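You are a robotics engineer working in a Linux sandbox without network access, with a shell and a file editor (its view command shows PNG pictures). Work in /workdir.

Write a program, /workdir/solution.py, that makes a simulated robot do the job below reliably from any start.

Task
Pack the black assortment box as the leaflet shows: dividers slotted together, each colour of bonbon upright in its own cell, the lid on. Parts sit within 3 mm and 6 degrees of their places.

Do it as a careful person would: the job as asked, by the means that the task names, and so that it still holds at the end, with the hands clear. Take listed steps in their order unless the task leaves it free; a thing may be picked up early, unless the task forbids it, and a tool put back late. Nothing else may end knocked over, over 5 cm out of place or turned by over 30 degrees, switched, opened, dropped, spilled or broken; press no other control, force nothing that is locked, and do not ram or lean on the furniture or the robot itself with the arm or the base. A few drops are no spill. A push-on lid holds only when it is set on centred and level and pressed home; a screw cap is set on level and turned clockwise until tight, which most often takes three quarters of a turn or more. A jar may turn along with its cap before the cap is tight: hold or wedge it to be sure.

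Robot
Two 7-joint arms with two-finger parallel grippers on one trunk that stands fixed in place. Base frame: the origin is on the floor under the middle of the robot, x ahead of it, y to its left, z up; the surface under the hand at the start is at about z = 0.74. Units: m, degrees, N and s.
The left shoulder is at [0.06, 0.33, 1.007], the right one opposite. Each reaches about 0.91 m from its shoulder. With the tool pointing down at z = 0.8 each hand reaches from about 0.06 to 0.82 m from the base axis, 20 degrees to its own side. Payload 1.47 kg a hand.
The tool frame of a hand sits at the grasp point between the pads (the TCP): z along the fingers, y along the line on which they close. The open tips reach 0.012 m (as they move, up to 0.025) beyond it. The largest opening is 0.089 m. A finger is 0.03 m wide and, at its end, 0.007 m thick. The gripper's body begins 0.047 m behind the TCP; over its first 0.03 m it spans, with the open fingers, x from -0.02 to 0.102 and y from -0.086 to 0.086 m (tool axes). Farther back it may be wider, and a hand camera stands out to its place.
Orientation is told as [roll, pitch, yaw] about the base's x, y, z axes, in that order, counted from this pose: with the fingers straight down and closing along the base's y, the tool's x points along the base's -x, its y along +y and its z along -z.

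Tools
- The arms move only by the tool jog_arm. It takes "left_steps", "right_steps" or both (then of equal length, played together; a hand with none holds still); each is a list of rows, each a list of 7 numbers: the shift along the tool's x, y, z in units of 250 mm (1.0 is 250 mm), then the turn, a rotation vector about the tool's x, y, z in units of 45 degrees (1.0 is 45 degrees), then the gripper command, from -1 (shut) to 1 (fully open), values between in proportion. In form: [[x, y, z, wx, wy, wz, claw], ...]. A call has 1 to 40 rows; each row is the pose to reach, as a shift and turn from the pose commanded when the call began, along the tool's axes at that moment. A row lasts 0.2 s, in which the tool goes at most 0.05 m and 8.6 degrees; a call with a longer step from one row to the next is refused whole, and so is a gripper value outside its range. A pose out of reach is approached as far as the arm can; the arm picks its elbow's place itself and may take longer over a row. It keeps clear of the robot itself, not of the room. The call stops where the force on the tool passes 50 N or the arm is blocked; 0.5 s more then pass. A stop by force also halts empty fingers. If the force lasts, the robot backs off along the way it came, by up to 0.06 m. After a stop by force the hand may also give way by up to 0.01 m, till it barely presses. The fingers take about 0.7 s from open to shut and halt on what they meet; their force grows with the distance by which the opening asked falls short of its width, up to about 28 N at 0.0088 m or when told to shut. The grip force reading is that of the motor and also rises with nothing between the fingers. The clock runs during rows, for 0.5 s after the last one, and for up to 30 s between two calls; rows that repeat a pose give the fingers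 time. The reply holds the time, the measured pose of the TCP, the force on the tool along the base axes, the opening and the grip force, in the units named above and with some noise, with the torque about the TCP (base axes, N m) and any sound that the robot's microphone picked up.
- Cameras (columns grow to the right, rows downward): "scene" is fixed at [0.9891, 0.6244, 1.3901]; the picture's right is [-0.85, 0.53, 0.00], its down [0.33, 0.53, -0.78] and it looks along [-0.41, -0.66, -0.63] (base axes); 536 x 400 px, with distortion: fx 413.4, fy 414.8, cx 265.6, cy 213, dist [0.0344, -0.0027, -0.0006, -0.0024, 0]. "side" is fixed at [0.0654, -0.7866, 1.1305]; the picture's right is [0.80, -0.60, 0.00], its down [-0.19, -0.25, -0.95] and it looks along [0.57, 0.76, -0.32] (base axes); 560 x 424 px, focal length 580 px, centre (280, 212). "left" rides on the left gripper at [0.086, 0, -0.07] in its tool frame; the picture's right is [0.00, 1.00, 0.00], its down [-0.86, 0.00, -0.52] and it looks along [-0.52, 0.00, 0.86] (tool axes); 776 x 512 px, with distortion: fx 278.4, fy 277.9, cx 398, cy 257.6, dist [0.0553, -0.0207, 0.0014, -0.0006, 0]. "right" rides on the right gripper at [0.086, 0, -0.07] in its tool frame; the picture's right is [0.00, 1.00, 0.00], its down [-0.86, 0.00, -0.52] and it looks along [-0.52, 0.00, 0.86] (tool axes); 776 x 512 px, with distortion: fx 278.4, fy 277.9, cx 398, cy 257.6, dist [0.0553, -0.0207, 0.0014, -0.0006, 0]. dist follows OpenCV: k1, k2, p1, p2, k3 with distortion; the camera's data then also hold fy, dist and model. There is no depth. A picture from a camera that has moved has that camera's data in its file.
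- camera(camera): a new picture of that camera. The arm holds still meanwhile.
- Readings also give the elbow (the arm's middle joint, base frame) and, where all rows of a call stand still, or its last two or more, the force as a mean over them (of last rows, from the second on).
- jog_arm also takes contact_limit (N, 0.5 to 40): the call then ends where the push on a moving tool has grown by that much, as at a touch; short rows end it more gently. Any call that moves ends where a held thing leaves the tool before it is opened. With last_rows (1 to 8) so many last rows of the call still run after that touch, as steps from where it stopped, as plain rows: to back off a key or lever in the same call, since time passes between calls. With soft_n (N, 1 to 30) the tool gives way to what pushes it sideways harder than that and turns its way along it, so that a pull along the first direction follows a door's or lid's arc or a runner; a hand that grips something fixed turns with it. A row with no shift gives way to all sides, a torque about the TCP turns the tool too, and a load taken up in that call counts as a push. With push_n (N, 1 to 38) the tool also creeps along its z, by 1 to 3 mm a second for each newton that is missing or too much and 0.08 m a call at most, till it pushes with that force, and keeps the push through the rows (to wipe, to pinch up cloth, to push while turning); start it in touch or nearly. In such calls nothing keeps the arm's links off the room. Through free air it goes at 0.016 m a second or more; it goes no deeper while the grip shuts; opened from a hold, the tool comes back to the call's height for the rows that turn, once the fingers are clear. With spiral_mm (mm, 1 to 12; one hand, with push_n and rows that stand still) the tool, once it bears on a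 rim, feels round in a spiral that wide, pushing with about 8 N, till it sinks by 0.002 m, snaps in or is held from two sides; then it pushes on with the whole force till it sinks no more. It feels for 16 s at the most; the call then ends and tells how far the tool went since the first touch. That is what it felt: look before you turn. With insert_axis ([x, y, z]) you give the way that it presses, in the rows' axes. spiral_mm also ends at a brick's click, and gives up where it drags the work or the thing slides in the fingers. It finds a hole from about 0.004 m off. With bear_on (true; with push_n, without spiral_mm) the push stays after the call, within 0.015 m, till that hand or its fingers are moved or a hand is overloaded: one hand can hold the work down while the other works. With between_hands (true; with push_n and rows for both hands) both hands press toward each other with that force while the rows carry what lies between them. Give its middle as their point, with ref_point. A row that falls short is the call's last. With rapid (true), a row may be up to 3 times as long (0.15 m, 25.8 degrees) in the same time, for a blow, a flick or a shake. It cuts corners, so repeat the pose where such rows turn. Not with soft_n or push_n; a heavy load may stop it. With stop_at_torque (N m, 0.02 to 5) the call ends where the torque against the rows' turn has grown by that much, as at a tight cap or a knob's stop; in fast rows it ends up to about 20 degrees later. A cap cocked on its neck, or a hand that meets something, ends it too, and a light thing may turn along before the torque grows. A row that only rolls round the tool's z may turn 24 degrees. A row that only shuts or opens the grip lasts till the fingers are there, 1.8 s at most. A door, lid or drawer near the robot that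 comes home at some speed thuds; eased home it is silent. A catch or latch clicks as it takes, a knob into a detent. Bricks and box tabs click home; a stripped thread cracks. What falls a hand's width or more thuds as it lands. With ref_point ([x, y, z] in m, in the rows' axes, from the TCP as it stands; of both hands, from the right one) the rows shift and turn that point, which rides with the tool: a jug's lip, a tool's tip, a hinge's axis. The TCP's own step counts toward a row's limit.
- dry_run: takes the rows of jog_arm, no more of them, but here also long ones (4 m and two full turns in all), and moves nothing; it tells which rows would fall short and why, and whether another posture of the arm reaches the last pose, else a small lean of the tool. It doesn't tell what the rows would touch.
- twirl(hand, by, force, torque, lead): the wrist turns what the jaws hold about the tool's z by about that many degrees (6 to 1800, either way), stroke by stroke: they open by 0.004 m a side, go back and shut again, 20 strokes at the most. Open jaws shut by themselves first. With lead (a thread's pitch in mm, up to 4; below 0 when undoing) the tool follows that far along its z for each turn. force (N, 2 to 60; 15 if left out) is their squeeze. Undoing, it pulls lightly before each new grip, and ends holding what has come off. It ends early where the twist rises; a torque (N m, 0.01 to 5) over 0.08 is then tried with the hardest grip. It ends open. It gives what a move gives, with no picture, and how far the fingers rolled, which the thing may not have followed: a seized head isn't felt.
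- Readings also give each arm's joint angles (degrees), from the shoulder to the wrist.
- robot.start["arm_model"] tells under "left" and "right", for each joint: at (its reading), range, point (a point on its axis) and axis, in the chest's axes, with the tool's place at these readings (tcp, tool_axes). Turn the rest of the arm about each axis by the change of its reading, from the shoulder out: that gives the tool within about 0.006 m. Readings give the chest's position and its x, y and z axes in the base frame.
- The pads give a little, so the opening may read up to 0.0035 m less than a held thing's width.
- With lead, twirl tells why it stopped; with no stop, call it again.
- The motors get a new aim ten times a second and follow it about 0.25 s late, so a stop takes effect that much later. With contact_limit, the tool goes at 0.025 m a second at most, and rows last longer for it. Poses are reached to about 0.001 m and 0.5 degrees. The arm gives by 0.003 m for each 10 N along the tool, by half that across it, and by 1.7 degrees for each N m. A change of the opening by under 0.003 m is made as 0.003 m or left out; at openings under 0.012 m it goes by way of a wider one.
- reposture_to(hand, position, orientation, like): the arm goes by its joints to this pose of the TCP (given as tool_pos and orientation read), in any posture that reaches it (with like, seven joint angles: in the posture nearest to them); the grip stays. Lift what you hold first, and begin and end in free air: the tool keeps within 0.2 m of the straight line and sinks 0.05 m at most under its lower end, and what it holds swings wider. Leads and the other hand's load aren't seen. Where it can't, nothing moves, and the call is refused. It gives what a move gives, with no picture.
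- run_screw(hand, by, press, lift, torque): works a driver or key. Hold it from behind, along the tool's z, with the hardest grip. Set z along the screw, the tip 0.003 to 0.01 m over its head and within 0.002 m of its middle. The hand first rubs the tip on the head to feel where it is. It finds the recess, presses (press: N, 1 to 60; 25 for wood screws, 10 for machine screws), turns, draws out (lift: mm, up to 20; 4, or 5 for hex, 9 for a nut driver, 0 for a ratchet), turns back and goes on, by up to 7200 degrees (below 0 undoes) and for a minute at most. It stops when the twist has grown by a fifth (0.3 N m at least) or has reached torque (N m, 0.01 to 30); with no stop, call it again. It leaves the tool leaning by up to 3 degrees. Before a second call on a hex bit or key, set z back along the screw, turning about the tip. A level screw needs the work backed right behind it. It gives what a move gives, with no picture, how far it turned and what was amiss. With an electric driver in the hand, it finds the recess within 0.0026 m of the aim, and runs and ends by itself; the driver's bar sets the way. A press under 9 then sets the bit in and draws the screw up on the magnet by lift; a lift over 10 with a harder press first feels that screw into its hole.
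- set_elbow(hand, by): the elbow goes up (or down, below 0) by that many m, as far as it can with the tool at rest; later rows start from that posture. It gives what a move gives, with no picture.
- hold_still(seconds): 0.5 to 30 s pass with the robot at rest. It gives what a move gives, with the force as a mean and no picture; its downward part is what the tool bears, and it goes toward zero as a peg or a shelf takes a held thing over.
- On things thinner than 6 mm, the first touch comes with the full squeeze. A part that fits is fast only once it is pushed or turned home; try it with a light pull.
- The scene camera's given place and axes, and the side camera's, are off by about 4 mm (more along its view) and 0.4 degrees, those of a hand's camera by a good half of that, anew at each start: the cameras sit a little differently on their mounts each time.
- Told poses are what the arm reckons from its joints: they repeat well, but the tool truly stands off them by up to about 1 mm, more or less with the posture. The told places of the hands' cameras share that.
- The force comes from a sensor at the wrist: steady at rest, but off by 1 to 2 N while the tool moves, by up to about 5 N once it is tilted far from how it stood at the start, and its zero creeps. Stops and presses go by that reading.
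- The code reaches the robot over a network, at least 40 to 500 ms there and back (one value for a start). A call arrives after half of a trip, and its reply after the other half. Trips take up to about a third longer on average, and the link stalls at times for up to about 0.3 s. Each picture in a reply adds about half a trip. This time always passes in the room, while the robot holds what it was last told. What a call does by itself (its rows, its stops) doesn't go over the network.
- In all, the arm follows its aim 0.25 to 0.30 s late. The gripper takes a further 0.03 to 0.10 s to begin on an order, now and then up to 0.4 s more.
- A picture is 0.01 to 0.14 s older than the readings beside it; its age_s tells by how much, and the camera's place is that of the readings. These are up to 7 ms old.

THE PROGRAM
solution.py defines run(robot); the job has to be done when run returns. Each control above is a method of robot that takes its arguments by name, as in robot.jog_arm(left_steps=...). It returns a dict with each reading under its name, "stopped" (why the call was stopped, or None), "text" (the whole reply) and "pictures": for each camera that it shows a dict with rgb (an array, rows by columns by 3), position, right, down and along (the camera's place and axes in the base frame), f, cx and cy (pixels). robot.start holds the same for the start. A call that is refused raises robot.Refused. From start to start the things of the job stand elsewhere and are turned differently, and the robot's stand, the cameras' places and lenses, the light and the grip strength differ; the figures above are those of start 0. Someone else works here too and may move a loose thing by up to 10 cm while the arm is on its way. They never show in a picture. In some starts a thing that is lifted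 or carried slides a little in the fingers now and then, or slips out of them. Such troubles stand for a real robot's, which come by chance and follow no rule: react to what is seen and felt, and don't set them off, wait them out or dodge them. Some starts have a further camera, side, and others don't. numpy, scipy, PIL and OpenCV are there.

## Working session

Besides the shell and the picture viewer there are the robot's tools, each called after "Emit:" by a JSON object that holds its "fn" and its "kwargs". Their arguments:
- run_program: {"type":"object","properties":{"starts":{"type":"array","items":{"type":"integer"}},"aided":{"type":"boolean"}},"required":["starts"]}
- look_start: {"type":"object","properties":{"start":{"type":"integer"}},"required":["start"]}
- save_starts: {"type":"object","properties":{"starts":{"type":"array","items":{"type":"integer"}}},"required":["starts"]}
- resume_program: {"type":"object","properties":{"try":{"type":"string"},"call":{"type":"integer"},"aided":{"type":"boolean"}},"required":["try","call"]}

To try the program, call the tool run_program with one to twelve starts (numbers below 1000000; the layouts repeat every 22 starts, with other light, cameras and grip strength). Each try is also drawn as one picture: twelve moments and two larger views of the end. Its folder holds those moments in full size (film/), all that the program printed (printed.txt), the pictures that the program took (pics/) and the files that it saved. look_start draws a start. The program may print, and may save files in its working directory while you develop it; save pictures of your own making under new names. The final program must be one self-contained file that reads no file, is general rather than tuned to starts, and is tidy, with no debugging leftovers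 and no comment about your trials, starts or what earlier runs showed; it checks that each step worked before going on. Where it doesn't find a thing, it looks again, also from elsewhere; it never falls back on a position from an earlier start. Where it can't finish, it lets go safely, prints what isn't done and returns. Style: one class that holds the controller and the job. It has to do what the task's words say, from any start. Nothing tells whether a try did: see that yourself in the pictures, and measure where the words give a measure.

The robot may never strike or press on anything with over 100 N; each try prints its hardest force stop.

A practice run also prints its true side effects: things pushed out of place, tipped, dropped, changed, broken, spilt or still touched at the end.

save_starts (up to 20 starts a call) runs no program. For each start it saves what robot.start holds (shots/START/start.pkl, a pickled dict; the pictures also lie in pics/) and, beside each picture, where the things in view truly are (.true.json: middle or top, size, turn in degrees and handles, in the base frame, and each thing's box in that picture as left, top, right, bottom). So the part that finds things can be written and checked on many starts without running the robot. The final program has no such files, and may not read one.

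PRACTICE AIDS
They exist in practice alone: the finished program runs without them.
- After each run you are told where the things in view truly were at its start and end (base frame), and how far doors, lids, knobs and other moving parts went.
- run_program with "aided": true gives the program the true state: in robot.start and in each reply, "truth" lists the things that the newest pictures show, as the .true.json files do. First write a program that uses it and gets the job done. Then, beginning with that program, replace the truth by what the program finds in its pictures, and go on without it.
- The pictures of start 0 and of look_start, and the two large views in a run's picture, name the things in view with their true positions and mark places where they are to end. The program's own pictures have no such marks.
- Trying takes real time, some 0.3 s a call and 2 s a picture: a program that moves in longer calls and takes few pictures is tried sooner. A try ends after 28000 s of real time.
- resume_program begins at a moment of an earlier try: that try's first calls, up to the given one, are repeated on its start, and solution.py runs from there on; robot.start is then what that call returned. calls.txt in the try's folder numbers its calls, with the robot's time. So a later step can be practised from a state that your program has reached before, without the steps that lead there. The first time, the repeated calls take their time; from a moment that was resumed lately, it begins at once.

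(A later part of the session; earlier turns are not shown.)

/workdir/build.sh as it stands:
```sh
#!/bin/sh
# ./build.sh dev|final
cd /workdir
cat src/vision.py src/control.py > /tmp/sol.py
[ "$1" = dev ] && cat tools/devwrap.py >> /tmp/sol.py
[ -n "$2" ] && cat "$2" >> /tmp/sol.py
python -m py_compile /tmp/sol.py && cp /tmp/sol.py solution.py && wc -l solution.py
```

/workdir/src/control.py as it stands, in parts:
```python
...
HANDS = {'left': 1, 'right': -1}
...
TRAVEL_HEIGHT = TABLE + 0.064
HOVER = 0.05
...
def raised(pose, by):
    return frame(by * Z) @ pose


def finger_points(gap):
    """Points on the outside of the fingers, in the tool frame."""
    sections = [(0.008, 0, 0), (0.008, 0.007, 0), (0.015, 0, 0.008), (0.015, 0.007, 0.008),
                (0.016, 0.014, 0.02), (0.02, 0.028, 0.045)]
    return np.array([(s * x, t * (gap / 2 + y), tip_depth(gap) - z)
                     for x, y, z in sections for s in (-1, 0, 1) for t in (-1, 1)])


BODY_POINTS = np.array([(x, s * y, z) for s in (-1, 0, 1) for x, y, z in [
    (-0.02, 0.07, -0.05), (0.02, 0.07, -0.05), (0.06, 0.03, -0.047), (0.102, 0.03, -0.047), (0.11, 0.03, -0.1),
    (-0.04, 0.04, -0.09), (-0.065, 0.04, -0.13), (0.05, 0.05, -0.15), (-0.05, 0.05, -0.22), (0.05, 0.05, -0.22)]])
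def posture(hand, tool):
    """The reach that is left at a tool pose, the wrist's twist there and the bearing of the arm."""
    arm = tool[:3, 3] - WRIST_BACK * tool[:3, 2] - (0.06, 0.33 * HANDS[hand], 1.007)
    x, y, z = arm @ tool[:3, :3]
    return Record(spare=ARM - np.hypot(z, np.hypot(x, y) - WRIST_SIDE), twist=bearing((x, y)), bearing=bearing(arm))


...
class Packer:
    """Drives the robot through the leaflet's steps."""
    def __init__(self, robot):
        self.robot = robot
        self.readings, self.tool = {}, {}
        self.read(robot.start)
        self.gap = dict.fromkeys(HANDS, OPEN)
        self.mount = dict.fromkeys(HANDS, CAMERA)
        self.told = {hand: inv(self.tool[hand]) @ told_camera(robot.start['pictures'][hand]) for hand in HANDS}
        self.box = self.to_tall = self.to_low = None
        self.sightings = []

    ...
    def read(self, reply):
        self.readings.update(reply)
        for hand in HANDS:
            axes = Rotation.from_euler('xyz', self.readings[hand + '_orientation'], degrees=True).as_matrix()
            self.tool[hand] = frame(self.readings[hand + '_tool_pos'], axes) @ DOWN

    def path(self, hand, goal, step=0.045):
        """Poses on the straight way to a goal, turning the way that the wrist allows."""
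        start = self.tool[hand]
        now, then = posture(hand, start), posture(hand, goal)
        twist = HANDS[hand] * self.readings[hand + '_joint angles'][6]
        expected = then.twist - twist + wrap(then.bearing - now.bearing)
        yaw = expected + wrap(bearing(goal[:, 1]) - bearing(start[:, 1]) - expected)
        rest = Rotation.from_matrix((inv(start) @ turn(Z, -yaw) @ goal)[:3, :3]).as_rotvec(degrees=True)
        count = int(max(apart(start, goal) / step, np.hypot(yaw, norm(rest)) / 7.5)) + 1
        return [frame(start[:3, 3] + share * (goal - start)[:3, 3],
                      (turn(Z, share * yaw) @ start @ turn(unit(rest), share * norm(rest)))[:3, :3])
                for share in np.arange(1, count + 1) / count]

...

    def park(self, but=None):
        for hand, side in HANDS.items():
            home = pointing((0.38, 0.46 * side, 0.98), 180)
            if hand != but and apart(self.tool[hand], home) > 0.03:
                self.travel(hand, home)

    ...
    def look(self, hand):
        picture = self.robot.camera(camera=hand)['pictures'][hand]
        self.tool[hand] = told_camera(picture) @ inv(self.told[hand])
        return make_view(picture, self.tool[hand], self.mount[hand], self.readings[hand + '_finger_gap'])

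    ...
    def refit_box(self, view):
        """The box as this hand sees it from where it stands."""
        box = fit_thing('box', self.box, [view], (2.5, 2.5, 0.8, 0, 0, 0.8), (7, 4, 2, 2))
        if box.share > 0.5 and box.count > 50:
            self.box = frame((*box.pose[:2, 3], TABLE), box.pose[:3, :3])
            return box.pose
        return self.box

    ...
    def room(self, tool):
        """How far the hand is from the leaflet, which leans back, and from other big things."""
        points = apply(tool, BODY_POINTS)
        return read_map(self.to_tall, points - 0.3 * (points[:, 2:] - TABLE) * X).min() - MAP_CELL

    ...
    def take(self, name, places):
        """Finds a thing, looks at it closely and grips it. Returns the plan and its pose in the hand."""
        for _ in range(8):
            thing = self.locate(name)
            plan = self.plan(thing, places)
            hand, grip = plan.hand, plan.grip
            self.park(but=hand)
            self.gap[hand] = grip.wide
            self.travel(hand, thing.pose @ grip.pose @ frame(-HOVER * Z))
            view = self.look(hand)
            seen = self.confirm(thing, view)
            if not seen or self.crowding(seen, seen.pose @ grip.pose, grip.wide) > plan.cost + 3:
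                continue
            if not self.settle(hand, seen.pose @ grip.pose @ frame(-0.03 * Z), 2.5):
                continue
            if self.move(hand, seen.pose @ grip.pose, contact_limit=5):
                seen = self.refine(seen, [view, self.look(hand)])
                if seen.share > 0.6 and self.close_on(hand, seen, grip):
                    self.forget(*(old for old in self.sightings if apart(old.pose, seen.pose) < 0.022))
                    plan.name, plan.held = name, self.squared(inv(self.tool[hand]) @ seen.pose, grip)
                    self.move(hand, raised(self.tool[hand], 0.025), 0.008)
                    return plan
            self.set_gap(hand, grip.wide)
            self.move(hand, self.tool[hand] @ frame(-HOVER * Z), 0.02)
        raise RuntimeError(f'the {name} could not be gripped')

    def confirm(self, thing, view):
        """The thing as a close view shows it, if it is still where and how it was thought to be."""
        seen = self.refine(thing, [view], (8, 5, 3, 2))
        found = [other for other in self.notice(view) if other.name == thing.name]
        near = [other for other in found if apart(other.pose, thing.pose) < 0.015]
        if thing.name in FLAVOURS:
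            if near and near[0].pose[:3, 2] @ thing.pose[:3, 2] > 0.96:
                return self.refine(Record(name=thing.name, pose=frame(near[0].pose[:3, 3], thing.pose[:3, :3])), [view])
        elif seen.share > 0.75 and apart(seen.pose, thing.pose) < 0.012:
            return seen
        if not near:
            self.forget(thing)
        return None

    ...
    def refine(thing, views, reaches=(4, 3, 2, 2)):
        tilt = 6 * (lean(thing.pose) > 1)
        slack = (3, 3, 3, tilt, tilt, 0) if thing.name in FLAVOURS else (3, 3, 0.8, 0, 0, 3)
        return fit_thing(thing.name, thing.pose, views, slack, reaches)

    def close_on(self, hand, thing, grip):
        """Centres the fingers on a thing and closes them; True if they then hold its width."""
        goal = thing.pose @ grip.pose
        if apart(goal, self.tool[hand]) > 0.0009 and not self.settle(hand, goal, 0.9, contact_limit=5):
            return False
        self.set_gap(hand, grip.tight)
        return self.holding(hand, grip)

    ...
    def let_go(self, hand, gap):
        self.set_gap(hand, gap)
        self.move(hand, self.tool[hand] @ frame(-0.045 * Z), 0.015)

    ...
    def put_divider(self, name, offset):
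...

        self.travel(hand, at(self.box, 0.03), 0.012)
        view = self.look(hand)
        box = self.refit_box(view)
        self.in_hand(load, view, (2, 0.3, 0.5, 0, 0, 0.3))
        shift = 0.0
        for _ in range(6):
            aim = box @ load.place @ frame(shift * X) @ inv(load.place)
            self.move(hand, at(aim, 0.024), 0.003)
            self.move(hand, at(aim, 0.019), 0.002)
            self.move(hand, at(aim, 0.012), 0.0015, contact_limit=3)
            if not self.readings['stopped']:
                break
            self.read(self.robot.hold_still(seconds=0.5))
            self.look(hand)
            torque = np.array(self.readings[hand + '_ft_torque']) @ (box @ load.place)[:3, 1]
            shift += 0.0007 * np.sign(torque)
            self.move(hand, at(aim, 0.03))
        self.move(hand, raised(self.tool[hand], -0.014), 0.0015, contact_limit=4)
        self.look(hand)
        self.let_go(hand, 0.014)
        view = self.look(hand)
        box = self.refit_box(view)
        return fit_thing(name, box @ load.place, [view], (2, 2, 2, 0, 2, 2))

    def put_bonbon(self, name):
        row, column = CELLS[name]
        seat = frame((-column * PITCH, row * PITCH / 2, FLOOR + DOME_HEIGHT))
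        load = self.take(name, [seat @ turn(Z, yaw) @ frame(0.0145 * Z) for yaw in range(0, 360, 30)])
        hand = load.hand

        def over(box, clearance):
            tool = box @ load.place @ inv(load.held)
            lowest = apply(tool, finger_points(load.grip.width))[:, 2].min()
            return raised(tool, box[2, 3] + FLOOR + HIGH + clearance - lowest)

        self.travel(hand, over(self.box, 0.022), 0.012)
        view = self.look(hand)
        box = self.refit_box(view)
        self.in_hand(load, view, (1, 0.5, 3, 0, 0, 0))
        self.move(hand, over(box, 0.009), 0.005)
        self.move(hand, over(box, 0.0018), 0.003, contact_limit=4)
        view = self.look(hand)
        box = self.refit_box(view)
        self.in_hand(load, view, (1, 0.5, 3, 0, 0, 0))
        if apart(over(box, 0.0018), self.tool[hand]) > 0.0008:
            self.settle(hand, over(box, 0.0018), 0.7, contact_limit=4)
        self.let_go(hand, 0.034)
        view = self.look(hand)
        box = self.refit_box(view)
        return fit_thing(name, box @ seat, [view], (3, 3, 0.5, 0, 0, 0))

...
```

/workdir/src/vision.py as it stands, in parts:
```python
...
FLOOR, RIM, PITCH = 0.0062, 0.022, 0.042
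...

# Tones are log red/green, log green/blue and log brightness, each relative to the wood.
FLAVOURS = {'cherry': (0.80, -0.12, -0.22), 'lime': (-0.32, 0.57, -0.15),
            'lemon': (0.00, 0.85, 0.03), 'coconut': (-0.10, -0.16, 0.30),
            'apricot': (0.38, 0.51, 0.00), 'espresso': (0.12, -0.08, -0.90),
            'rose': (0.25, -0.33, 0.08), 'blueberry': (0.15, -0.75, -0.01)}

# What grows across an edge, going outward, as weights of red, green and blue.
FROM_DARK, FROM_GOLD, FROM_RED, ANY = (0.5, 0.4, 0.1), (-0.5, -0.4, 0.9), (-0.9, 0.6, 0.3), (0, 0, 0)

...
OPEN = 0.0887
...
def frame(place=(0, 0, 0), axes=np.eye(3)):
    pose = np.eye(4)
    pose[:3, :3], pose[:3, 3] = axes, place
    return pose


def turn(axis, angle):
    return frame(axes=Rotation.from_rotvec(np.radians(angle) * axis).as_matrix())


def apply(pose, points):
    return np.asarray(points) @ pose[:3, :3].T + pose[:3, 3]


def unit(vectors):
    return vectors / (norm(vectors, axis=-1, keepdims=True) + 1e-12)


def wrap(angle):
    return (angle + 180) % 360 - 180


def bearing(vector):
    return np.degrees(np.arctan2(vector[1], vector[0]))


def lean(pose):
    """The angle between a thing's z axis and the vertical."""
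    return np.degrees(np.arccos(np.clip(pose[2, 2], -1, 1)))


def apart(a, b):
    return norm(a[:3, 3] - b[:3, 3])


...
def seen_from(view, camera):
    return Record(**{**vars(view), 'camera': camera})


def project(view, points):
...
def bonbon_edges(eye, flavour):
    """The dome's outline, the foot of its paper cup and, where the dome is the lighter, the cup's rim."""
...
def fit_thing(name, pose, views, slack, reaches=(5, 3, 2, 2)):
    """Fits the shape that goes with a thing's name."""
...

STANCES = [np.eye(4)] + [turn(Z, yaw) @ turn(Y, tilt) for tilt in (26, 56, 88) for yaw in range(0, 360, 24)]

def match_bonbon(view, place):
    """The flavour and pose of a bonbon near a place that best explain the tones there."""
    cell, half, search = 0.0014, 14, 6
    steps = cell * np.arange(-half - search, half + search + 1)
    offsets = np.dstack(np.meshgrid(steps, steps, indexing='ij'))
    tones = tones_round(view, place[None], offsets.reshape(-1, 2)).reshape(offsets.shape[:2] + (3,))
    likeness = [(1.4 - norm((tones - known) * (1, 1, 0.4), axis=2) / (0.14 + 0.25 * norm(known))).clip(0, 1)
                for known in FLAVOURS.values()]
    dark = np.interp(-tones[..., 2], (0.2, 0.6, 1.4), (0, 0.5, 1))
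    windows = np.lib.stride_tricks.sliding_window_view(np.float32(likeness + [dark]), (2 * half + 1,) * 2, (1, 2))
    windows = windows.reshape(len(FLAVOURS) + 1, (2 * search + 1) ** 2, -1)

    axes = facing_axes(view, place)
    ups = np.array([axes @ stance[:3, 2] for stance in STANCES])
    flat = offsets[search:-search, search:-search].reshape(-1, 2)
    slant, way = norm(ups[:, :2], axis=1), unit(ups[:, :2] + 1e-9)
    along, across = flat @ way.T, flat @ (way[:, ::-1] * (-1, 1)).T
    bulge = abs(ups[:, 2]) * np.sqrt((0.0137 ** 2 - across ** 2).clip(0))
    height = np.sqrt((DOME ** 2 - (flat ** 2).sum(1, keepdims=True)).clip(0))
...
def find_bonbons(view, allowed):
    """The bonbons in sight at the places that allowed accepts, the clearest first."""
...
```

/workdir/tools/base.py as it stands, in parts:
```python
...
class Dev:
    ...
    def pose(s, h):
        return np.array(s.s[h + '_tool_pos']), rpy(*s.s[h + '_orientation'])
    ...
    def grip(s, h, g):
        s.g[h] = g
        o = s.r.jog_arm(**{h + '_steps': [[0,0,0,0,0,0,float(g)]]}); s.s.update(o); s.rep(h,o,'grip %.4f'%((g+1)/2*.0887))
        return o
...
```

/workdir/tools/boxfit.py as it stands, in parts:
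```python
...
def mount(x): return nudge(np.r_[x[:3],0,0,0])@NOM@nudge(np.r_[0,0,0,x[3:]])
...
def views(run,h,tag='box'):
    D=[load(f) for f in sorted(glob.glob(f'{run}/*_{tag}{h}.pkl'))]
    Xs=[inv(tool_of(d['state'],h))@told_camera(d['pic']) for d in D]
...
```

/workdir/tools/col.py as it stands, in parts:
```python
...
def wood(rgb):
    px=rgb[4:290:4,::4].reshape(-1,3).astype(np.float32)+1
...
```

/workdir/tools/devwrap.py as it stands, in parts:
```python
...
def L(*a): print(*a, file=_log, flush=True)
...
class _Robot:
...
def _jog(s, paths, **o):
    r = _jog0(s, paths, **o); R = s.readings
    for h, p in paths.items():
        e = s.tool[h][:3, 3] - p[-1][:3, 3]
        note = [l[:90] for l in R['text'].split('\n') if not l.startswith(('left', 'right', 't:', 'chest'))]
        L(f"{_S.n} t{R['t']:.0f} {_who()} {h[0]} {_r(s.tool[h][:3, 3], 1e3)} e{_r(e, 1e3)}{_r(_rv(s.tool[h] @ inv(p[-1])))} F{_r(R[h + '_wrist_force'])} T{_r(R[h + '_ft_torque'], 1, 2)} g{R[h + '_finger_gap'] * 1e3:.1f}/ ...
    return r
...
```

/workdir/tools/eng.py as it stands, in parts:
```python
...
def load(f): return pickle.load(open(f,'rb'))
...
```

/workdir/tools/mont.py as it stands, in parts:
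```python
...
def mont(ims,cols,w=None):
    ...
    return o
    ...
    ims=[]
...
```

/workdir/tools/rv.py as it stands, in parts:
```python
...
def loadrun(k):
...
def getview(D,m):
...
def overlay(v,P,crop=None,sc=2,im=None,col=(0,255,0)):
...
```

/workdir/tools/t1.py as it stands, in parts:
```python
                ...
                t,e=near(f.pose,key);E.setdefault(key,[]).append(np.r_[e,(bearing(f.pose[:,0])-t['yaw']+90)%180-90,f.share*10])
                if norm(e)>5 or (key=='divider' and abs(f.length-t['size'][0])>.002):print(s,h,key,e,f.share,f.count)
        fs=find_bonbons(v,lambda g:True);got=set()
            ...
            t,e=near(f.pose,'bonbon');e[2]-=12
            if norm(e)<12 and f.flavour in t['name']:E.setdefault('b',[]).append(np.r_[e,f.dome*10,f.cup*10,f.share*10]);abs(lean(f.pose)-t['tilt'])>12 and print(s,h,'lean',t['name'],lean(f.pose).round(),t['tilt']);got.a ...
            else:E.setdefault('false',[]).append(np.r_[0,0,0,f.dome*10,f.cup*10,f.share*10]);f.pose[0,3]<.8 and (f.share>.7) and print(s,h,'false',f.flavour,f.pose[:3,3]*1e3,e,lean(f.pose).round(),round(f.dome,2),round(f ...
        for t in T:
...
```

```bash
cd /workdir && grep -A32 "PLAN apricot \[545" runs/010_start0/log.txt | grep -E "LOOK|FIT|PLAN" | cut -c1-170; cat > /tmp/d.py <<'EOF'
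import sys; sys.path.insert(0,'/workdir/tools')
from rv import *
D=loadrun(10)
ms=[m for m in D['views'] if m['who'].endswith('bonbon/take')]
ims=[]
for m in ms:
    v=getview(D,m)
    t=min([t for t in m['truth'] if 'bonbon' in t['name']],key=lambda t:norm(np.array(t['centre'])-v.tool[:3,3]))
    r=match_bonbon(v,np.array(t['centre']));f=fit_thing(r.flavour,r.pose,[v],(3,3,4,0,0,0),(4,3,2,2))
    print(m['n'],t['name'],r.flavour,round(lean(r.pose)),round(r.dome,2),round(r.cup,2),round(f.share,2),[(x.name,round(x.share,2),round(lean(x.pose))) for x in find_bonbons(v,lambda g:norm(g-t['centre'],axis=-1)<.03)])
    u,w=project(v,t['centre']).astype(int)
    ims.append(overlay(v,apply(f.pose,bonbon_edges(apply(inv(f.pose),v.camera[:3,3]),f.name)[:,0]),(u-55,w-55,u+55,w+55),2))
cv2.imwrite('/workdir/view/a.png',mont(ims,7))
EOF
python /tmp/d.py
```

```text
   PLAN apricot [545 -50 754] lean 0 right yaw -225 tilt 0 cost -0.35 room 0.276 twist -75 spare 0.165
155 LOOK put_bonbon/take r
   FIT refine apricot [544.7 -52.4 750.6] yaw 0.0 lean 0.0 d[0.2 -2.4 -3.0][-0.0 -0.0 0.0] 1.00/49 TRUE [546 -53 753] foot 740 yaw -141 tilt 0
159 LOOK put_bonbon/take/locate/survey l
160 LOOK put_bonbon/take/locate/survey r
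   PLAN apricot [546 -53 752] lean 0 right yaw -225 tilt 0 cost -0.35 room 0.272 twist -75 spare 0.166
165 LOOK put_bonbon/take r
   FIT refine apricot [545.3 -52.0 751.5] yaw -0.0 lean 0.0 d[-0.3 1.4 -0.6][-0.0 -0.0 0.0] 0.94/46 TRUE [546 -53 753] foot 740 yaw -141 tilt 0
170 LOOK put_bonbon/take/locate/survey l
171 LOOK put_bonbon/take/locate/survey r
   PLAN apricot [546 -54 753] lean 0 right yaw -225 tilt 0 cost -0.35 room 0.272 twist -75 spare 0.166
176 LOOK put_bonbon/take r
   FIT refine apricot [545.3 -52.3 751.8] yaw 0.0 lean 0.0 d[-0.3 1.4 -1.3][-0.0 -0.0 0.0] 0.94/46 TRUE [546 -53 753] foot 740 yaw -141 tilt 0
   FIT refine apricot [545.3 -52.3 751.7] yaw 0.0 lean 0.0 d[-0.1 0.0 -0.1][-0.0 -0.0 0.0] 0.94/46 TRUE [546 -53 753] foot 740 yaw -141 tilt 0
80 cherry bonbon cherry 0 0.82 0.72 0.86 [('cherry', np.float64(0.86), 0)]
83 cherry bonbon cherry 0 0.63 0.89 0.91 [('cherry', np.float64(0.91), 1)]
99 lime bonbon lime 0 0.77 0.79 0.89 [('lime', np.float64(0.94), 0)]
102 lime bonbon lime 0 0.55 0.88 0.89 [('lime', np.float64(0.89), 0)]
117 lemon bonbon lemon 0 0.85 0.83 0.96 [('lemon', np.float64(0.91), 0)]
120 lemon bonbon lemon 0 0.64 0.92 0.87 []
135 coconut bonbon coconut 0 0.93 0.7 1.0 [('coconut', np.float64(1.0), 0)]
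138 coconut bonbon coconut 0 0.56 0.87 0.81 []
155 apricot bonbon apricot 0 0.61 0.79 1.0 []
165 apricot bonbon apricot 0 0.61 0.82 0.94 []
176 apricot bonbon apricot 0 0.66 0.83 0.94 [('apricot', np.float64(0.94), 0)]
179 apricot bonbon apricot 56 0.48 0.73 0.14 []
195 espresso bonbon espresso 0 0.9 0.93 0.94 [('espresso', np.float64(0.94), 0)]
198 espresso bonbon espresso 88 0.75 0.96 0.61 [('espresso', np.float64(0.66), 88)]
```

View /workdir/view/a.png

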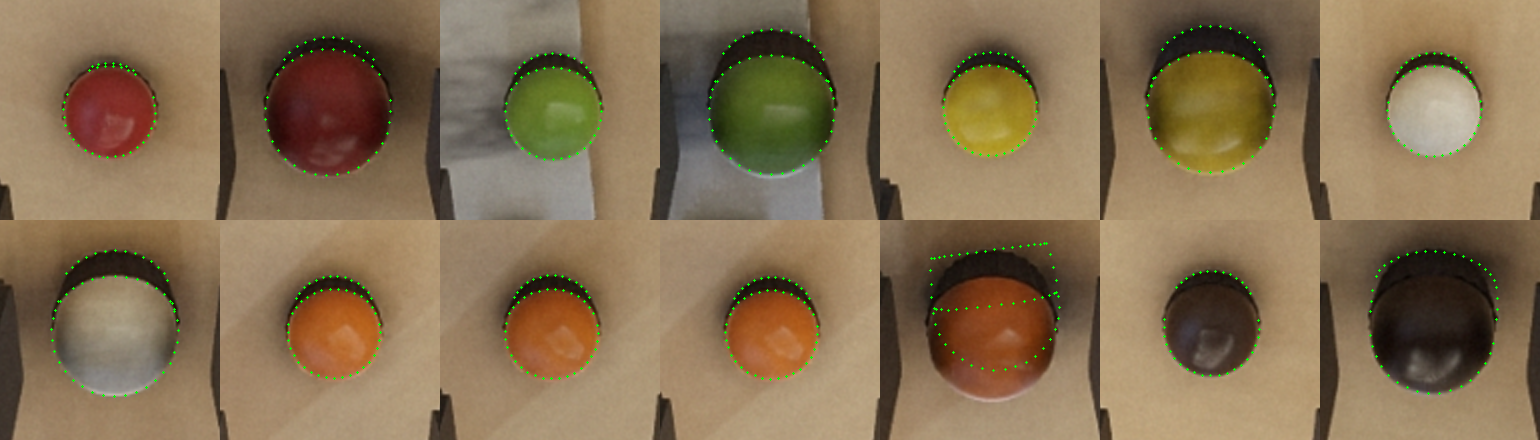

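```bash
cd /workdir && python - <<'EOF'
s=open('src/vision.py').read()
a=s.index("# Tones are log");b=s.index("# What grows")
s=s[:a]+'''# Tones are log red/green, log green/blue and log brightness, each relative to the wood.
GREY = np.array([-0.11, -0.19])
FLAVOURS = {'cherry': (0.80, -0.12, -0.35), 'lime': (-0.32, 0.57, -0.28),
            'lemon': (0.00, 0.85, -0.1), 'coconut': (-0.10, -0.16, 0.2),
            'apricot': (0.38, 0.51, -0.12), 'espresso': (0.12, -0.08, -0.8),
            'rose': (0.25, -0.33, -0.05), 'blueberry': (0.15, -0.75, -0.15)}

'''+s[b:]
s=s.replace('''    likeness = [(1.4 - norm((tones - known) * (1, 1, 0.4), axis=2) / (0.14 + 0.25 * norm(known))).clip(0, 1)
                for known in FLAVOURS.values()]
''','')
s=s.replace("np.float32(likeness + [dark])","layers")
s=s.replace('''    dark = np.interp(-tones[..., 2], (0.2, 0.6, 1.4), (0, 0.5, 1))
''','''    dark = np.interp(-tones[..., 2], (0.2, 0.6, 1.4), (0, 0.5, 1))
    layers = np.float32([likeness(tones, flavour) for flavour in FLAVOURS] + [dark])
''')
s=s.replace('''STANCES = [''','''def likeness(tones, flavour):
    """From 0 to 1: how well tones suit a flavour's dome, in glare or in shade."""
    hue, known = tones[..., :2] - GREY, FLAVOURS[flavour][:2] - GREY
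    strength = (hue @ known / (known @ known)).clip(0.58, 1.3)
    shade = (abs(tones[..., 2] - FLAVOURS[flavour][2]) - 0.3).clip(0)
    return (1.4 - np.hypot(norm(hue - strength[..., None] * known, axis=-1), 0.5 * shade) / 0.14).clip(0, 1)


STANCES = [''')
open('src/vision.py','w').write(s)

s=open('src/control.py').read()
a=s.index("    def path(self");b=s.index("    def park(")
s=s[:a]+'''    def path(self, hand, goal, step=0.045, start=None):
        """Poses on the straight way to a goal, turning the way that the wrist allows."""
        start = self.aim[hand] if start is None else start
        yaw = wrap(bearing(goal[:, 1]) - bearing(start[:, 1]))
        if abs(yaw) > 5 or apart(start, goal) > 0.15:
            now, then = posture(hand, start), posture(hand, goal)
            twist = HANDS[hand] * self.readings[hand + '_joint angles'][6]
            expected = then.twist - twist + wrap(then.bearing - now.bearing)
            yaw = expected + wrap(yaw - expected)
        rest = Rotation.from_matrix((inv(start) @ turn(Z, -yaw) @ goal)[:3, :3]).as_rotvec(degrees=True)
        count = int(max(apart(start, goal) / step, np.hypot(yaw, norm(rest)) / 8)) + 1
        return [frame(start[:3, 3] + share * (goal - start)[:3, 3],
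                      (turn(Z, share * yaw) @ start @ turn(unit(rest), share * norm(rest)))[:3, :3])
                for share in np.arange(1, count + 1) / count]

    def jog(self, paths, **options):
        """Plays a list of poses for each hand named; False if the arm was stopped or fell short.

        Rows count from the pose last commanded. That pose is kept in self.aim and drawn toward
        the measured one, which averages out the joints' friction.
        """
        count, before = max(map(len, paths.values())), dict(self.aim)
        for first in range(0, count, 40):
            steps = {}
            for hand, poses in paths.items():
                part = (poses + poses[-1:] * count)[first:min(first + 40, count)]
                steps[hand + '_steps'] = [
                    [*map(float, move[:3, 3] / 0.25),
                     *map(float, Rotation.from_matrix(move[:3, :3]).as_rotvec(degrees=True) / 45),
                     float(2 * self.gap[hand] / OPEN - 1)] for move in inv(self.aim[hand]) @ part]
                self.aim[hand] = part[-1]
            self.read(self.robot.jog_arm(**steps, **options))
            if self.readings['stopped']:
                break
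        arrived = not self.readings['stopped']
        for hand in paths:
            error = inv(self.aim[hand]) @ self.tool[hand]
            twist = Rotation.from_matrix(error[:3, :3]).as_rotvec(degrees=True)
            touching = norm(self.readings[hand + '_wrist_force']) > 2.5
            if self.readings['stopped'] or (not touching and (norm(error[:3, 3]) > 0.003 or norm(twist) > 1.5)):
                self.aim[hand], arrived = self.tool[hand], False
            elif not touching and apart(before[hand], self.aim[hand]) > 0.002:
                self.aim[hand] = self.aim[hand] @ frame(0.3 * error[:3, 3]) @ turn(twist, 0.3)
        return arrived

    def move(self, hand, goal, step=0.045, **options):
        return self.jog({hand: self.path(hand, goal, step)}, **options)

    def settle(self, hand, goal, tolerance):
        """Takes out what the joints' friction left of the way to a goal."""
        for _ in range(4):
            error = (goal - self.tool[hand])[:3, 3]
            if (abs(error) < tolerance).all():
                break
            self.move(hand, frame(0.6 * error) @ self.aim[hand] if norm(error) < 0.0015 else goal, contact_limit=5)
        return not self.readings['stopped']

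    def set_gap(self, hand, gap):
        self.gap[hand] = gap
        self.jog({hand: [self.aim[hand]]})

    def travel(self, hand, goal, hanging=0.0):
        """Goes up, over everything on the table and round the leaflet, and down to a pose."""
        def above(pose):
            lowest = apply(pose, np.r_[finger_points(self.gap[hand]), BODY_POINTS])[:, 2].min()
            return raised(pose, max(0.0, TRAVEL_HEIGHT + hanging - lowest))

        start = self.aim[hand]
        if norm((goal - start)[:2, 3]) < 0.02 and goal[:3, 0] @ start[:3, 0] > 0.97:
            return self.move(hand, goal, 0.02) or self.move(hand, goal, 0.02)
        poses = [above(pose) for pose in self.path(hand, above(goal), 0.04, above(start))]
        bow = np.sin(np.pi * np.arange(1, len(poses) + 1) / len(poses))
        for back in np.arange(0, 0.16, 0.02):
            detour = [frame(-back * share * X) @ pose for share, pose in zip(bow, poses)]
            if min(self.room(pose) for pose in detour) >= min(0.015, self.room(poses[0]), self.room(poses[-1])):
                break
        way = self.path(hand, above(start), 0.016) + [above(start)] + detour + detour[-1:]
        way += self.path(hand, goal, 0.02, way[-1])
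        rows = [frame((a + (b - a) * k / count)[:3, 3], b[:3, :3]) for a, b in zip([start] + way, way)
                for count in [int(apart(a, b) / 0.047) + 1] for k in range(1, count + 1)]
        return self.jog({hand: rows}) or (apart(goal, self.tool[hand]) < 0.03 and self.move(hand, goal, 0.02))

'''+s[b:]
s=s.replace("        self.gap = dict.fromkeys(HANDS, OPEN)\n","        self.aim = dict(self.tool)\n        self.gap = dict.fromkeys(HANDS, OPEN)\n")
s=s.replace('''            if not self.settle(hand, seen.pose @ grip.pose @ frame(-0.03 * Z), 2.5):
                continue
            if self.move(hand, seen.pose @ grip.pose, contact_limit=5):
''','''            goal = seen.pose @ grip.pose
            near = self.path(hand, goal @ frame(-0.032 * Z), 0.01)
            if self.jog({hand: near + self.path(hand, goal, 0.005, near[-1])}, contact_limit=5):
''')
s=s.replace('''                    self.move(hand, raised(self.tool[hand], 0.025), 0.008)
''','')
s=s.replace('''        goal = thing.pose @ grip.pose
        if apart(goal, self.tool[hand]) > 0.0009 and not self.settle(hand, goal, 0.9, contact_limit=5):
''','''        if not self.settle(hand, thing.pose @ grip.pose, 0.001):
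''')
s=s.replace('''            if near and near[0].pose[:3, 2] @ thing.pose[:3, 2] > 0.96:
                return self.refine(Record(name=thing.name, pose=frame(near[0].pose[:3, 3], thing.pose[:3, :3])), [view])
''','''            if near and near[0].pose[:3, 2] @ thing.pose[:3, 2] > 0.96:
                return self.refine(Record(name=thing.name, pose=frame(near[0].pose[:3, 3], thing.pose[:3, :3])), [view])
''')
s=s.replace("self.move(hand, self.tool[hand] @ frame(-HOVER * Z), 0.02)","self.move(hand, self.aim[hand] @ frame(-HOVER * Z), 0.02)")
s=s.replace("self.move(hand, self.tool[hand] @ frame(-0.045 * Z), 0.015)","self.move(hand, self.aim[hand] @ frame(-0.045 * Z), 0.015)")
s=s.replace('''            self.move(hand, at(aim, 0.024), 0.003)
            self.move(hand, at(aim, 0.019), 0.002)
''','''            self.move(hand, at(aim, 0.019), 0.004)
''')
s=s.replace("self.move(hand, raised(self.tool[hand], -0.014), 0.0015, contact_limit=4)","self.move(hand, raised(self.aim[hand], -0.014), 0.002, contact_limit=4)")
s=s.replace('''        self.move(hand, over(box, 0.009), 0.005)
        self.move(hand, over(box, 0.0018), 0.003, contact_limit=4)
''','''        self.move(hand, over(box, 0.0018), 0.004, contact_limit=4)
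''')
s=s.replace('''        if apart(over(box, 0.0018), self.tool[hand]) > 0.0008:
            self.settle(hand, over(box, 0.0018), 0.7, contact_limit=4)
''','''        self.settle(hand, over(box, 0.0018), (0.0005, 0.0005, 0.001))
''')
open('src/control.py','w').write(s)
s=open('tools/devwrap.py').read()
s=s.replace("note = [l[:90] for l in R['text'].split('\\n') if not l.startswith(('left', 'right', 't:', 'chest'))]","note = [l[:120] for l in R['text'].split('\\n') if not l.startswith(('left_', 'right_', 't:', 'chest'))] + ['STOP'] * bool(R['stopped'])")
s+='''def revive(robot, k):
    import glob
    D = _pk.load(open(glob.glob(f'/workdir/runs/{k:03d}_*')[0] + '/views.pkl', 'rb'))
    r = _Robot(robot); st = dict(r.hold_still(seconds=0.5)); st['pictures'] = {h: r.camera(camera=h)['pictures'][h] for h in HANDS}; r.start = st
    s = Packer(r); s.mount = D['mount']; s.to_tall, s.to_low = D['to_tall'], D['to_low']; s.box = D['views'][-1]['box']; _S.packer = s
    for h in HANDS:
        f, g = st[h + '_grasp_force'], st[h + '_finger_gap']; s.gap[h] = 0.0 if f > 15 else 0.025 if f > 2 else g
    return s
def dump():
    s = _S.packer
    _pk.dump(dict(views=_S.views, mount=s.mount, to_tall=s.to_tall, to_low=s.to_low, sightings=s.sightings), open('views.pkl', 'wb'))
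'''
open('tools/devwrap.py','w').write(s)
s=open('tools/t1.py').read()
s=s.replace("f.flavour","f.name").replace("f.dome*10,f.cup*10,","").replace(",round(f.dome,2),round(f.cup,2)","").replace("abs(f.length-t['size'][0])>.002","f.name!=t['name']").replace("if norm(e)<12 and","if norm(e)<25 and").replace("norm(e)>5 or","norm(e)>9 or")
open('tools/t1.py','w').write(s)
EOF
python tools/t1.py | uniq | tail -30
cat > /tmp/exp.py <<'EOF'
def run(robot):
    s = revive(robot, 10); h = 'left'
    held = inv(s.tool[h]) @ frame((.6534, -.0408, .7765)) @ turn(Z, 90.2)
    view = s.look(h); box = s.refit_box(view)
    for dx, dy in [(.8, 0), (-.8, 0), (1.4, 0), (-1.4, 0), (2.2, 0), (-2.2, 0), (0, 1.2), (0, -2), (0, 2.8), (0, 0)]:
        at = lambda z: box @ frame((dx / 1e3, dy / 1e3, FLOOR + z)) @ turn(Z, 180) @ inv(held)
        L('TRIAL', dx, dy)
        s.move(h, at(0.019), 0.004)
        s.move(h, at(0.008), 0.0015, contact_limit=6)
        L('   foot over floor', round((s.tool[h] @ held)[2, 3] - box[2, 3] - FLOOR, 4))
        s.move(h, raised(s.aim[h], .02), .005)
        view = s.look(h); box = s.refit_box(view)
        fit_thing('long divider', held, [seen_from(view, s.mount[h])], (2, .3, .5, 0, 0, .3))
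    dump()
EOF
./build.sh dev /tmp/exp.py
```

```text
14 left lean espresso bonbon 13.0 0
14 right lean espresso bonbon 18.0 0
15 left lean espresso bonbon 22.0 0
16 left lean espresso bonbon 22.0 0
17 right lean espresso bonbon 14.0 0
18 right divider [-1.5 -5.8 -0.1] 0.8088235294117647 55
20 right lean espresso bonbon 69.0 0
20 right missed rose bonbon [0.552, -0.208, 0.761] 0
21 right lean espresso bonbon 0.0 23
22 right lid [-1.8 -9.   0.6] 0.7241379310344828 42
22 right lean espresso bonbon 69.0 0
23 left lean apricot bonbon 18.0 0
26 right lean espresso bonbon 73.0 0
27 right lean espresso bonbon 22.0 0
27 right lean blueberry bonbon 80.0 0
29 left false coconut [679.8 -10.  757.1] [-75.2 -87.    5.1] 51.0 0.71
29 right lean espresso bonbon 23.0 0
31 right lean espresso bonbon 14.0 0
34 right lean espresso bonbon 13.0 0
34 right lean blueberry bonbon 87.0 0
35 right lean espresso bonbon 35.0 0
35 right missed coconut bonbon [0.458, 0.007, 0.753] 0
38 left lean espresso bonbon 13.0 0
39 right lean espresso bonbon 17.0 0
divider 199 mean [-0.3 -0.6 -0.3 -0.   9.3] sd [1.2 1.5 0.3 0.4 0.7] min [-3.8 -5.8 -1.2 -1.6  6.2] max [ 3.2  3.1  0.3  1.4 10. ]
b 546 mean [-0.7  0.1  0.5  9.2] sd [2.6 3.1 3.1 0.6] min [-12.1  -9.1  -5.9   6.2] max [ 6.3 13.3  8.8 10. ]
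false 85 mean [0.  0.  0.  6.7] sd [0.  0.  0.  0.6] min [0. 0. 0. 6.] max [0.  0.  0.  8.2]
lid 24 mean [-1.7 -0.6 -0.2 -0.2  9.3] sd [4.  2.3 0.4 0.8 0.9] min [-17.9  -9.   -0.9  -2.    6.6] max [ 3.2  2.3  0.6  1.6 10. ]
box 42 mean [-0.6 -0.4 -0.1  0.   9.7] sd [1.  1.4 0.4 0.1 0.2] min [-2.2 -2.7 -0.8 -0.2  9. ] max [2.2 3.4 0.8 0.3 9.9]
36.078388690948486
1012 solution.py
```

Emit:
{"fn": "resume_program", "kwargs": {"try": "010_start0", "call": 21, "aided": true}}

```text
start 0: the program ran to its end; ended at 97 s after 44 calls; force stops 0; side effects: assort long is still touched; picture: runs/011_start0/film.png
truly, at the start (base frame, m): long divider middle [0.636, 0.201, 0.755], turned -92.0 degrees; short divider middle [0.556, 0.203, 0.755], turned -92.0 degrees; short divider middle [0.596, 0.202, 0.755], turned -92.0 degrees; lemon bonbon middle [0.432, 0.042, 0.753], turned 23.0 degrees; espresso bonbon middle [0.606, -0.443, 0.753], turned -84.0 degrees; cherry bonbon middle [0.786, -0.134, 0.753], turned -52.0 degrees; apricot bonbon middle [0.546, -0.053, 0.753], turned -141.0 degrees; coconut bonbon middle [0.462, -0.385, 0.753], turned -57.0 degrees; lime bonbon middle [0.523, -0.296, 0.761], turned -30.0 degrees; clear gift lid middle [0.745, 0.262, 0.766], turned -100.0 degrees; rose bonbon middle [0.538, -0.226, 0.761], turned -85.0 degrees; marble slab middle [0.572, -0.251, 0.744], turned -85.0 degrees; blueberry bonbon middle [0.605, -0.275, 0.761], turned -85.0 degrees; divider holder middle [0.596, 0.202, 0.746], turned -92.0 degrees; assortment box middle [0.653, -0.04, 0.751], turned -90.0 degrees
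truly, at the end (base frame, m): long divider middle [0.654, -0.039, 0.785], turned -90.0 degrees; short divider middle [0.556, 0.203, 0.755], turned -92.0 degrees; short divider middle [0.596, 0.202, 0.755], turned -92.0 degrees; lemon bonbon middle [0.432, 0.042, 0.753], turned 23.0 degrees; espresso bonbon middle [0.606, -0.443, 0.753], turned -84.0 degrees; cherry bonbon middle [0.786, -0.134, 0.753], turned -52.0 degrees; apricot bonbon middle [0.546, -0.053, 0.753], turned -141.0 degrees; coconut bonbon middle [0.462, -0.385, 0.753], turned -57.0 degrees; lime bonbon middle [0.523, -0.296, 0.761], turned -30.0 degrees; clear gift lid middle [0.745, 0.262, 0.766], turned -100.0 degrees; assortment box middle [0.654, -0.04, 0.751], turned -90.0 degrees; rose bonbon middle [0.538, -0.226, 0.761], turned -85.0 degrees; marble slab middle [0.572, -0.251, 0.744], turned -85.0 degrees; blueberry bonbon middle [0.605, -0.275, 0.761], turned -85.0 degrees; divider holder middle [0.596, 0.202, 0.746], turned -92.0 degrees; leaflet middle [0.983, -0.089, 0.873], turned -91.0 degrees
```

```bash
cd /workdir && grep -v LOOK runs/011*/log.txt | awk '/TRIAL/{n=0} {n++; if(n!=2 && n!=5) print}' | cut -c1-230
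```

```text
   FIT refit_box box [652.5 -40.5 738.9] yaw -89.9 lean 0.0 d[-0.2 0.7 -1.1][0.0 -0.0 -0.3] 0.93/120 TRUE [653 -40 751] foot 740 yaw -90 tilt 0
TRIAL 0.8 0
6 t41 move l [651.9 -37.2 788.0] e[-0.5 1.2 -0.5][0.0 -0.0 0.1] F[0.1 0.3 0.0] T[-0.04 0.02 0.00] g2.5/24.2 q7 -67 left joints allow a turn about the tool's z of: [120.0, -260.0]
   foot over floor 0.0075
   FIT refit_box box [652.1 -40.3 738.8] yaw -89.7 lean 0.0 d[-0.4 0.2 -1.2][0.0 -0.0 0.1] 0.92/119 TRUE [653 -40 751] foot 740 yaw -90 tilt 0
   FIT  long divider [651.9 -40.5 772.4] yaw 90.2 lean 0.0 d[0.1 -0.0 0.1][-0.0 0.0 0.0] 0.84/42 TRUE [652 -40 784] foot 773 yaw -90 tilt 0
TRIAL -0.8 0
10 t47 move l [652.0 -36.4 788.0] e[0.0 0.2 -0.4][0.0 -0.0 -0.1] F[0.2 0.3 0.1] T[-0.04 0.04 0.00] g2.5/24.5 q7 -66 left joints allow a turn about the tool's z of: [120.0, -260.0]
   foot over floor 0.0076
   FIT refit_box box [652.1 -39.7 738.8] yaw -89.8 lean 0.0 d[-0.0 0.6 -1.2][0.0 -0.0 -0.1] 0.92/119 TRUE [653 -39 751] foot 740 yaw -90 tilt 0
   FIT  long divider [652.1 -40.0 772.1] yaw 90.2 lean 0.0 d[0.1 -0.0 0.2][-0.0 0.0 0.0] 0.86/43 TRUE [652 -39 784] foot 773 yaw -90 tilt 0
TRIAL 1.4 0
14 t53 move l [652.2 -38.0 788.3] e[0.2 0.2 -0.1][0.0 -0.0 0.0] F[0.0 0.2 0.1] T[-0.03 0.01 -0.01] g2.5/24.5 q7 -67 left joints allow a turn about the tool's z of: [120.0, -250.0]
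   foot over floor 0.0079
   FIT refit_box box [652.0 -39.9 738.8] yaw -89.8 lean 0.0 d[-0.1 -0.2 -1.2][0.0 -0.0 0.0] 0.91/118 TRUE [653 -40 751] foot 740 yaw -90 tilt 0
   FIT  long divider [651.8 -41.1 773.2] yaw 90.2 lean 0.0 d[0.1 -0.0 0.3][-0.0 0.0 0.0] 0.80/39 TRUE [652 -40 785] foot 774 yaw -90 tilt 0
TRIAL -1.4 0
18 t59 move l [652.3 -36.1 788.8] e[0.5 -0.5 0.4][0.0 -0.0 0.0] F[-0.3 -2.3 1.4] T[-0.01 0.02 0.02] g2.5/24.6 q7 -67 left joints allow a turn about the tool's z of: [120.0, -260.0]
   foot over floor 0.0084
   FIT refit_box box [651.8 -39.6 739.0] yaw -89.9 lean 0.0 d[-0.2 0.3 -1.0][0.0 -0.0 -0.1] 0.93/120 TRUE [652 -39 751] foot 740 yaw -90 tilt 0
   FIT  long divider [652.2 -37.9 772.9] yaw 90.2 lean 0.0 d[-0.2 -0.0 0.3][0.0 0.0 -0.0] 0.94/47 TRUE [652 -37 785] foot 773 yaw -90 tilt 0
TRIAL 2.2 0
22 t64 move l [652.5 -39.2 795.3] e[0.8 -0.3 6.7][-0.1 -0.0 0.1] F[0.0 0.3 1.3] T[-0.14 -0.01 0.01] g2.5/24.5 q7 -67 left joints allow a turn about the tool's z of: [120.0, -250.0] stopped in row 7 (left hand): the force on the to
   foot over floor 0.0147
   FIT refit_box box [651.8 -40.1 738.8] yaw -90.0 lean 0.0 d[0.0 -0.5 -1.2][-0.0 -0.0 -0.1] 0.93/120 TRUE [652 -40 751] foot 740 yaw -90 tilt 0
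   FIT  long divider [651.7 -42.0 778.7] yaw 90.2 lean 0.0 d[-0.0 -0.1 0.9][-0.0 0.0 0.0] 0.82/40 TRUE [652 -41 792] foot 779 yaw -90 tilt 1
TRIAL -2.2 0
26 t70 move l [651.7 -35.5 796.7] e[-0.0 -0.5 8.3][0.4 -0.1 0.1] F[0.0 0.3 0.4] T[-0.02 0.03 0.01] g2.5/24.2 q7 -67 left joints allow a turn about the tool's z of: [120.0, -260.0] stopped in row 6 (left hand): the force on the too
   foot over floor 0.0163
   FIT refit_box box [651.9 -40.3 738.7] yaw -89.9 lean 0.0 d[0.1 -0.1 -1.3][0.0 -0.0 0.1] 0.92/119 TRUE [652 -40 751] foot 740 yaw -90 tilt 0
   FIT  long divider [651.2 -38.0 780.7] yaw 90.1 lean 0.4 d[-0.2 -0.0 0.4][0.0 0.0 -0.0] 0.96/48 TRUE [651 -37 793] foot 782 yaw -90 tilt 0
TRIAL 0 1.2
30 t77 move l [652.9 -37.4 788.0] e[-0.1 -0.0 -0.3][-0.0 0.2 -0.0] F[0.1 0.4 0.0] T[-0.05 0.03 0.00] g2.5/24.5 q7 -67 left joints allow a turn about the tool's z of: [120.0, -260.0]
   foot over floor 0.0077
   FIT refit_box box [652.2 -40.0 738.8] yaw -89.9 lean 0.0 d[0.3 0.2 -1.2][0.0 -0.0 0.0] 0.92/119 TRUE [653 -40 751] foot 740 yaw -90 tilt 0
   FIT  long divider [652.7 -40.3 772.7] yaw 90.1 lean 0.2 d[0.0 -0.0 0.1][-0.0 0.0 0.0] 0.86/43 TRUE [653 -40 785] foot 773 yaw -90 tilt 0
TRIAL 0 -2
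34 t83 move l [650.8 -36.9 789.0] e[0.7 0.2 0.6][-0.1 -0.1 -0.1] F[2.8 -0.2 1.0] T[-0.05 -0.04 -0.03] g2.5/24.3 q7 -67 left joints allow a turn about the tool's z of: [120.0, -260.0]
   foot over floor 0.0086
   FIT refit_box box [652.0 -39.7 738.9] yaw -90.0 lean 0.0 d[-0.2 0.3 -1.1][0.0 -0.0 -0.1] 0.93/120 TRUE [652 -40 751] foot 740 yaw -90 tilt 0
   FIT  long divider [649.9 -40.2 772.0] yaw 90.0 lean 0.2 d[-0.0 0.0 0.2][0.0 0.0 -0.1] 0.84/42 TRUE [650 -40 784] foot 773 yaw -90 tilt 0
TRIAL 0 2.8
38 t89 move l [654.3 -36.8 787.9] e[-0.4 0.0 -0.6][-0.0 0.2 0.0] F[0.1 0.3 0.0] T[-0.04 0.04 -0.01] g2.5/24.3 q7 -66 left joints allow a turn about the tool's z of: [120.0, -260.0]
   foot over floor 0.0074
   FIT refit_box box [653.6 -39.5 738.8] yaw -90.0 lean 0.0 d[1.6 0.2 -1.2][0.0 -0.0 -0.0] 0.92/119 TRUE [654 -40 751] foot 740 yaw -90 tilt 0
   FIT  long divider [654.6 -39.7 772.6] yaw 90.1 lean 0.2 d[-0.0 -0.0 0.3][-0.0 0.0 -0.0] 0.90/45 TRUE [655 -39 785] foot 773 yaw -90 tilt 0
TRIAL 0 0
42 t95 move l [653.9 -36.6 788.7] e[0.4 0.0 0.3][-0.0 0.2 0.1] F[0.1 0.3 0.1] T[-0.04 0.01 0.00] g2.5/24.8 q7 -66 left joints allow a turn about the tool's z of: [120.0, -260.0]
   foot over floor 0.0083
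   FIT refit_box box [653.6 -39.6 738.8] yaw -89.9 lean 0.0 d[-0.0 -0.1 -1.2][0.0 -0.0 0.1] 0.92/120 TRUE [654 -40 751] foot 740 yaw -90 tilt 0
   FIT  long divider [653.8 -39.5 772.9] yaw 90.1 lean 0.2 d[-0.0 -0.0 0.2][-0.0 0.0 -0.0] 0.90/45 TRUE [654 -39 785] foot 774 yaw -90 tilt 0
```

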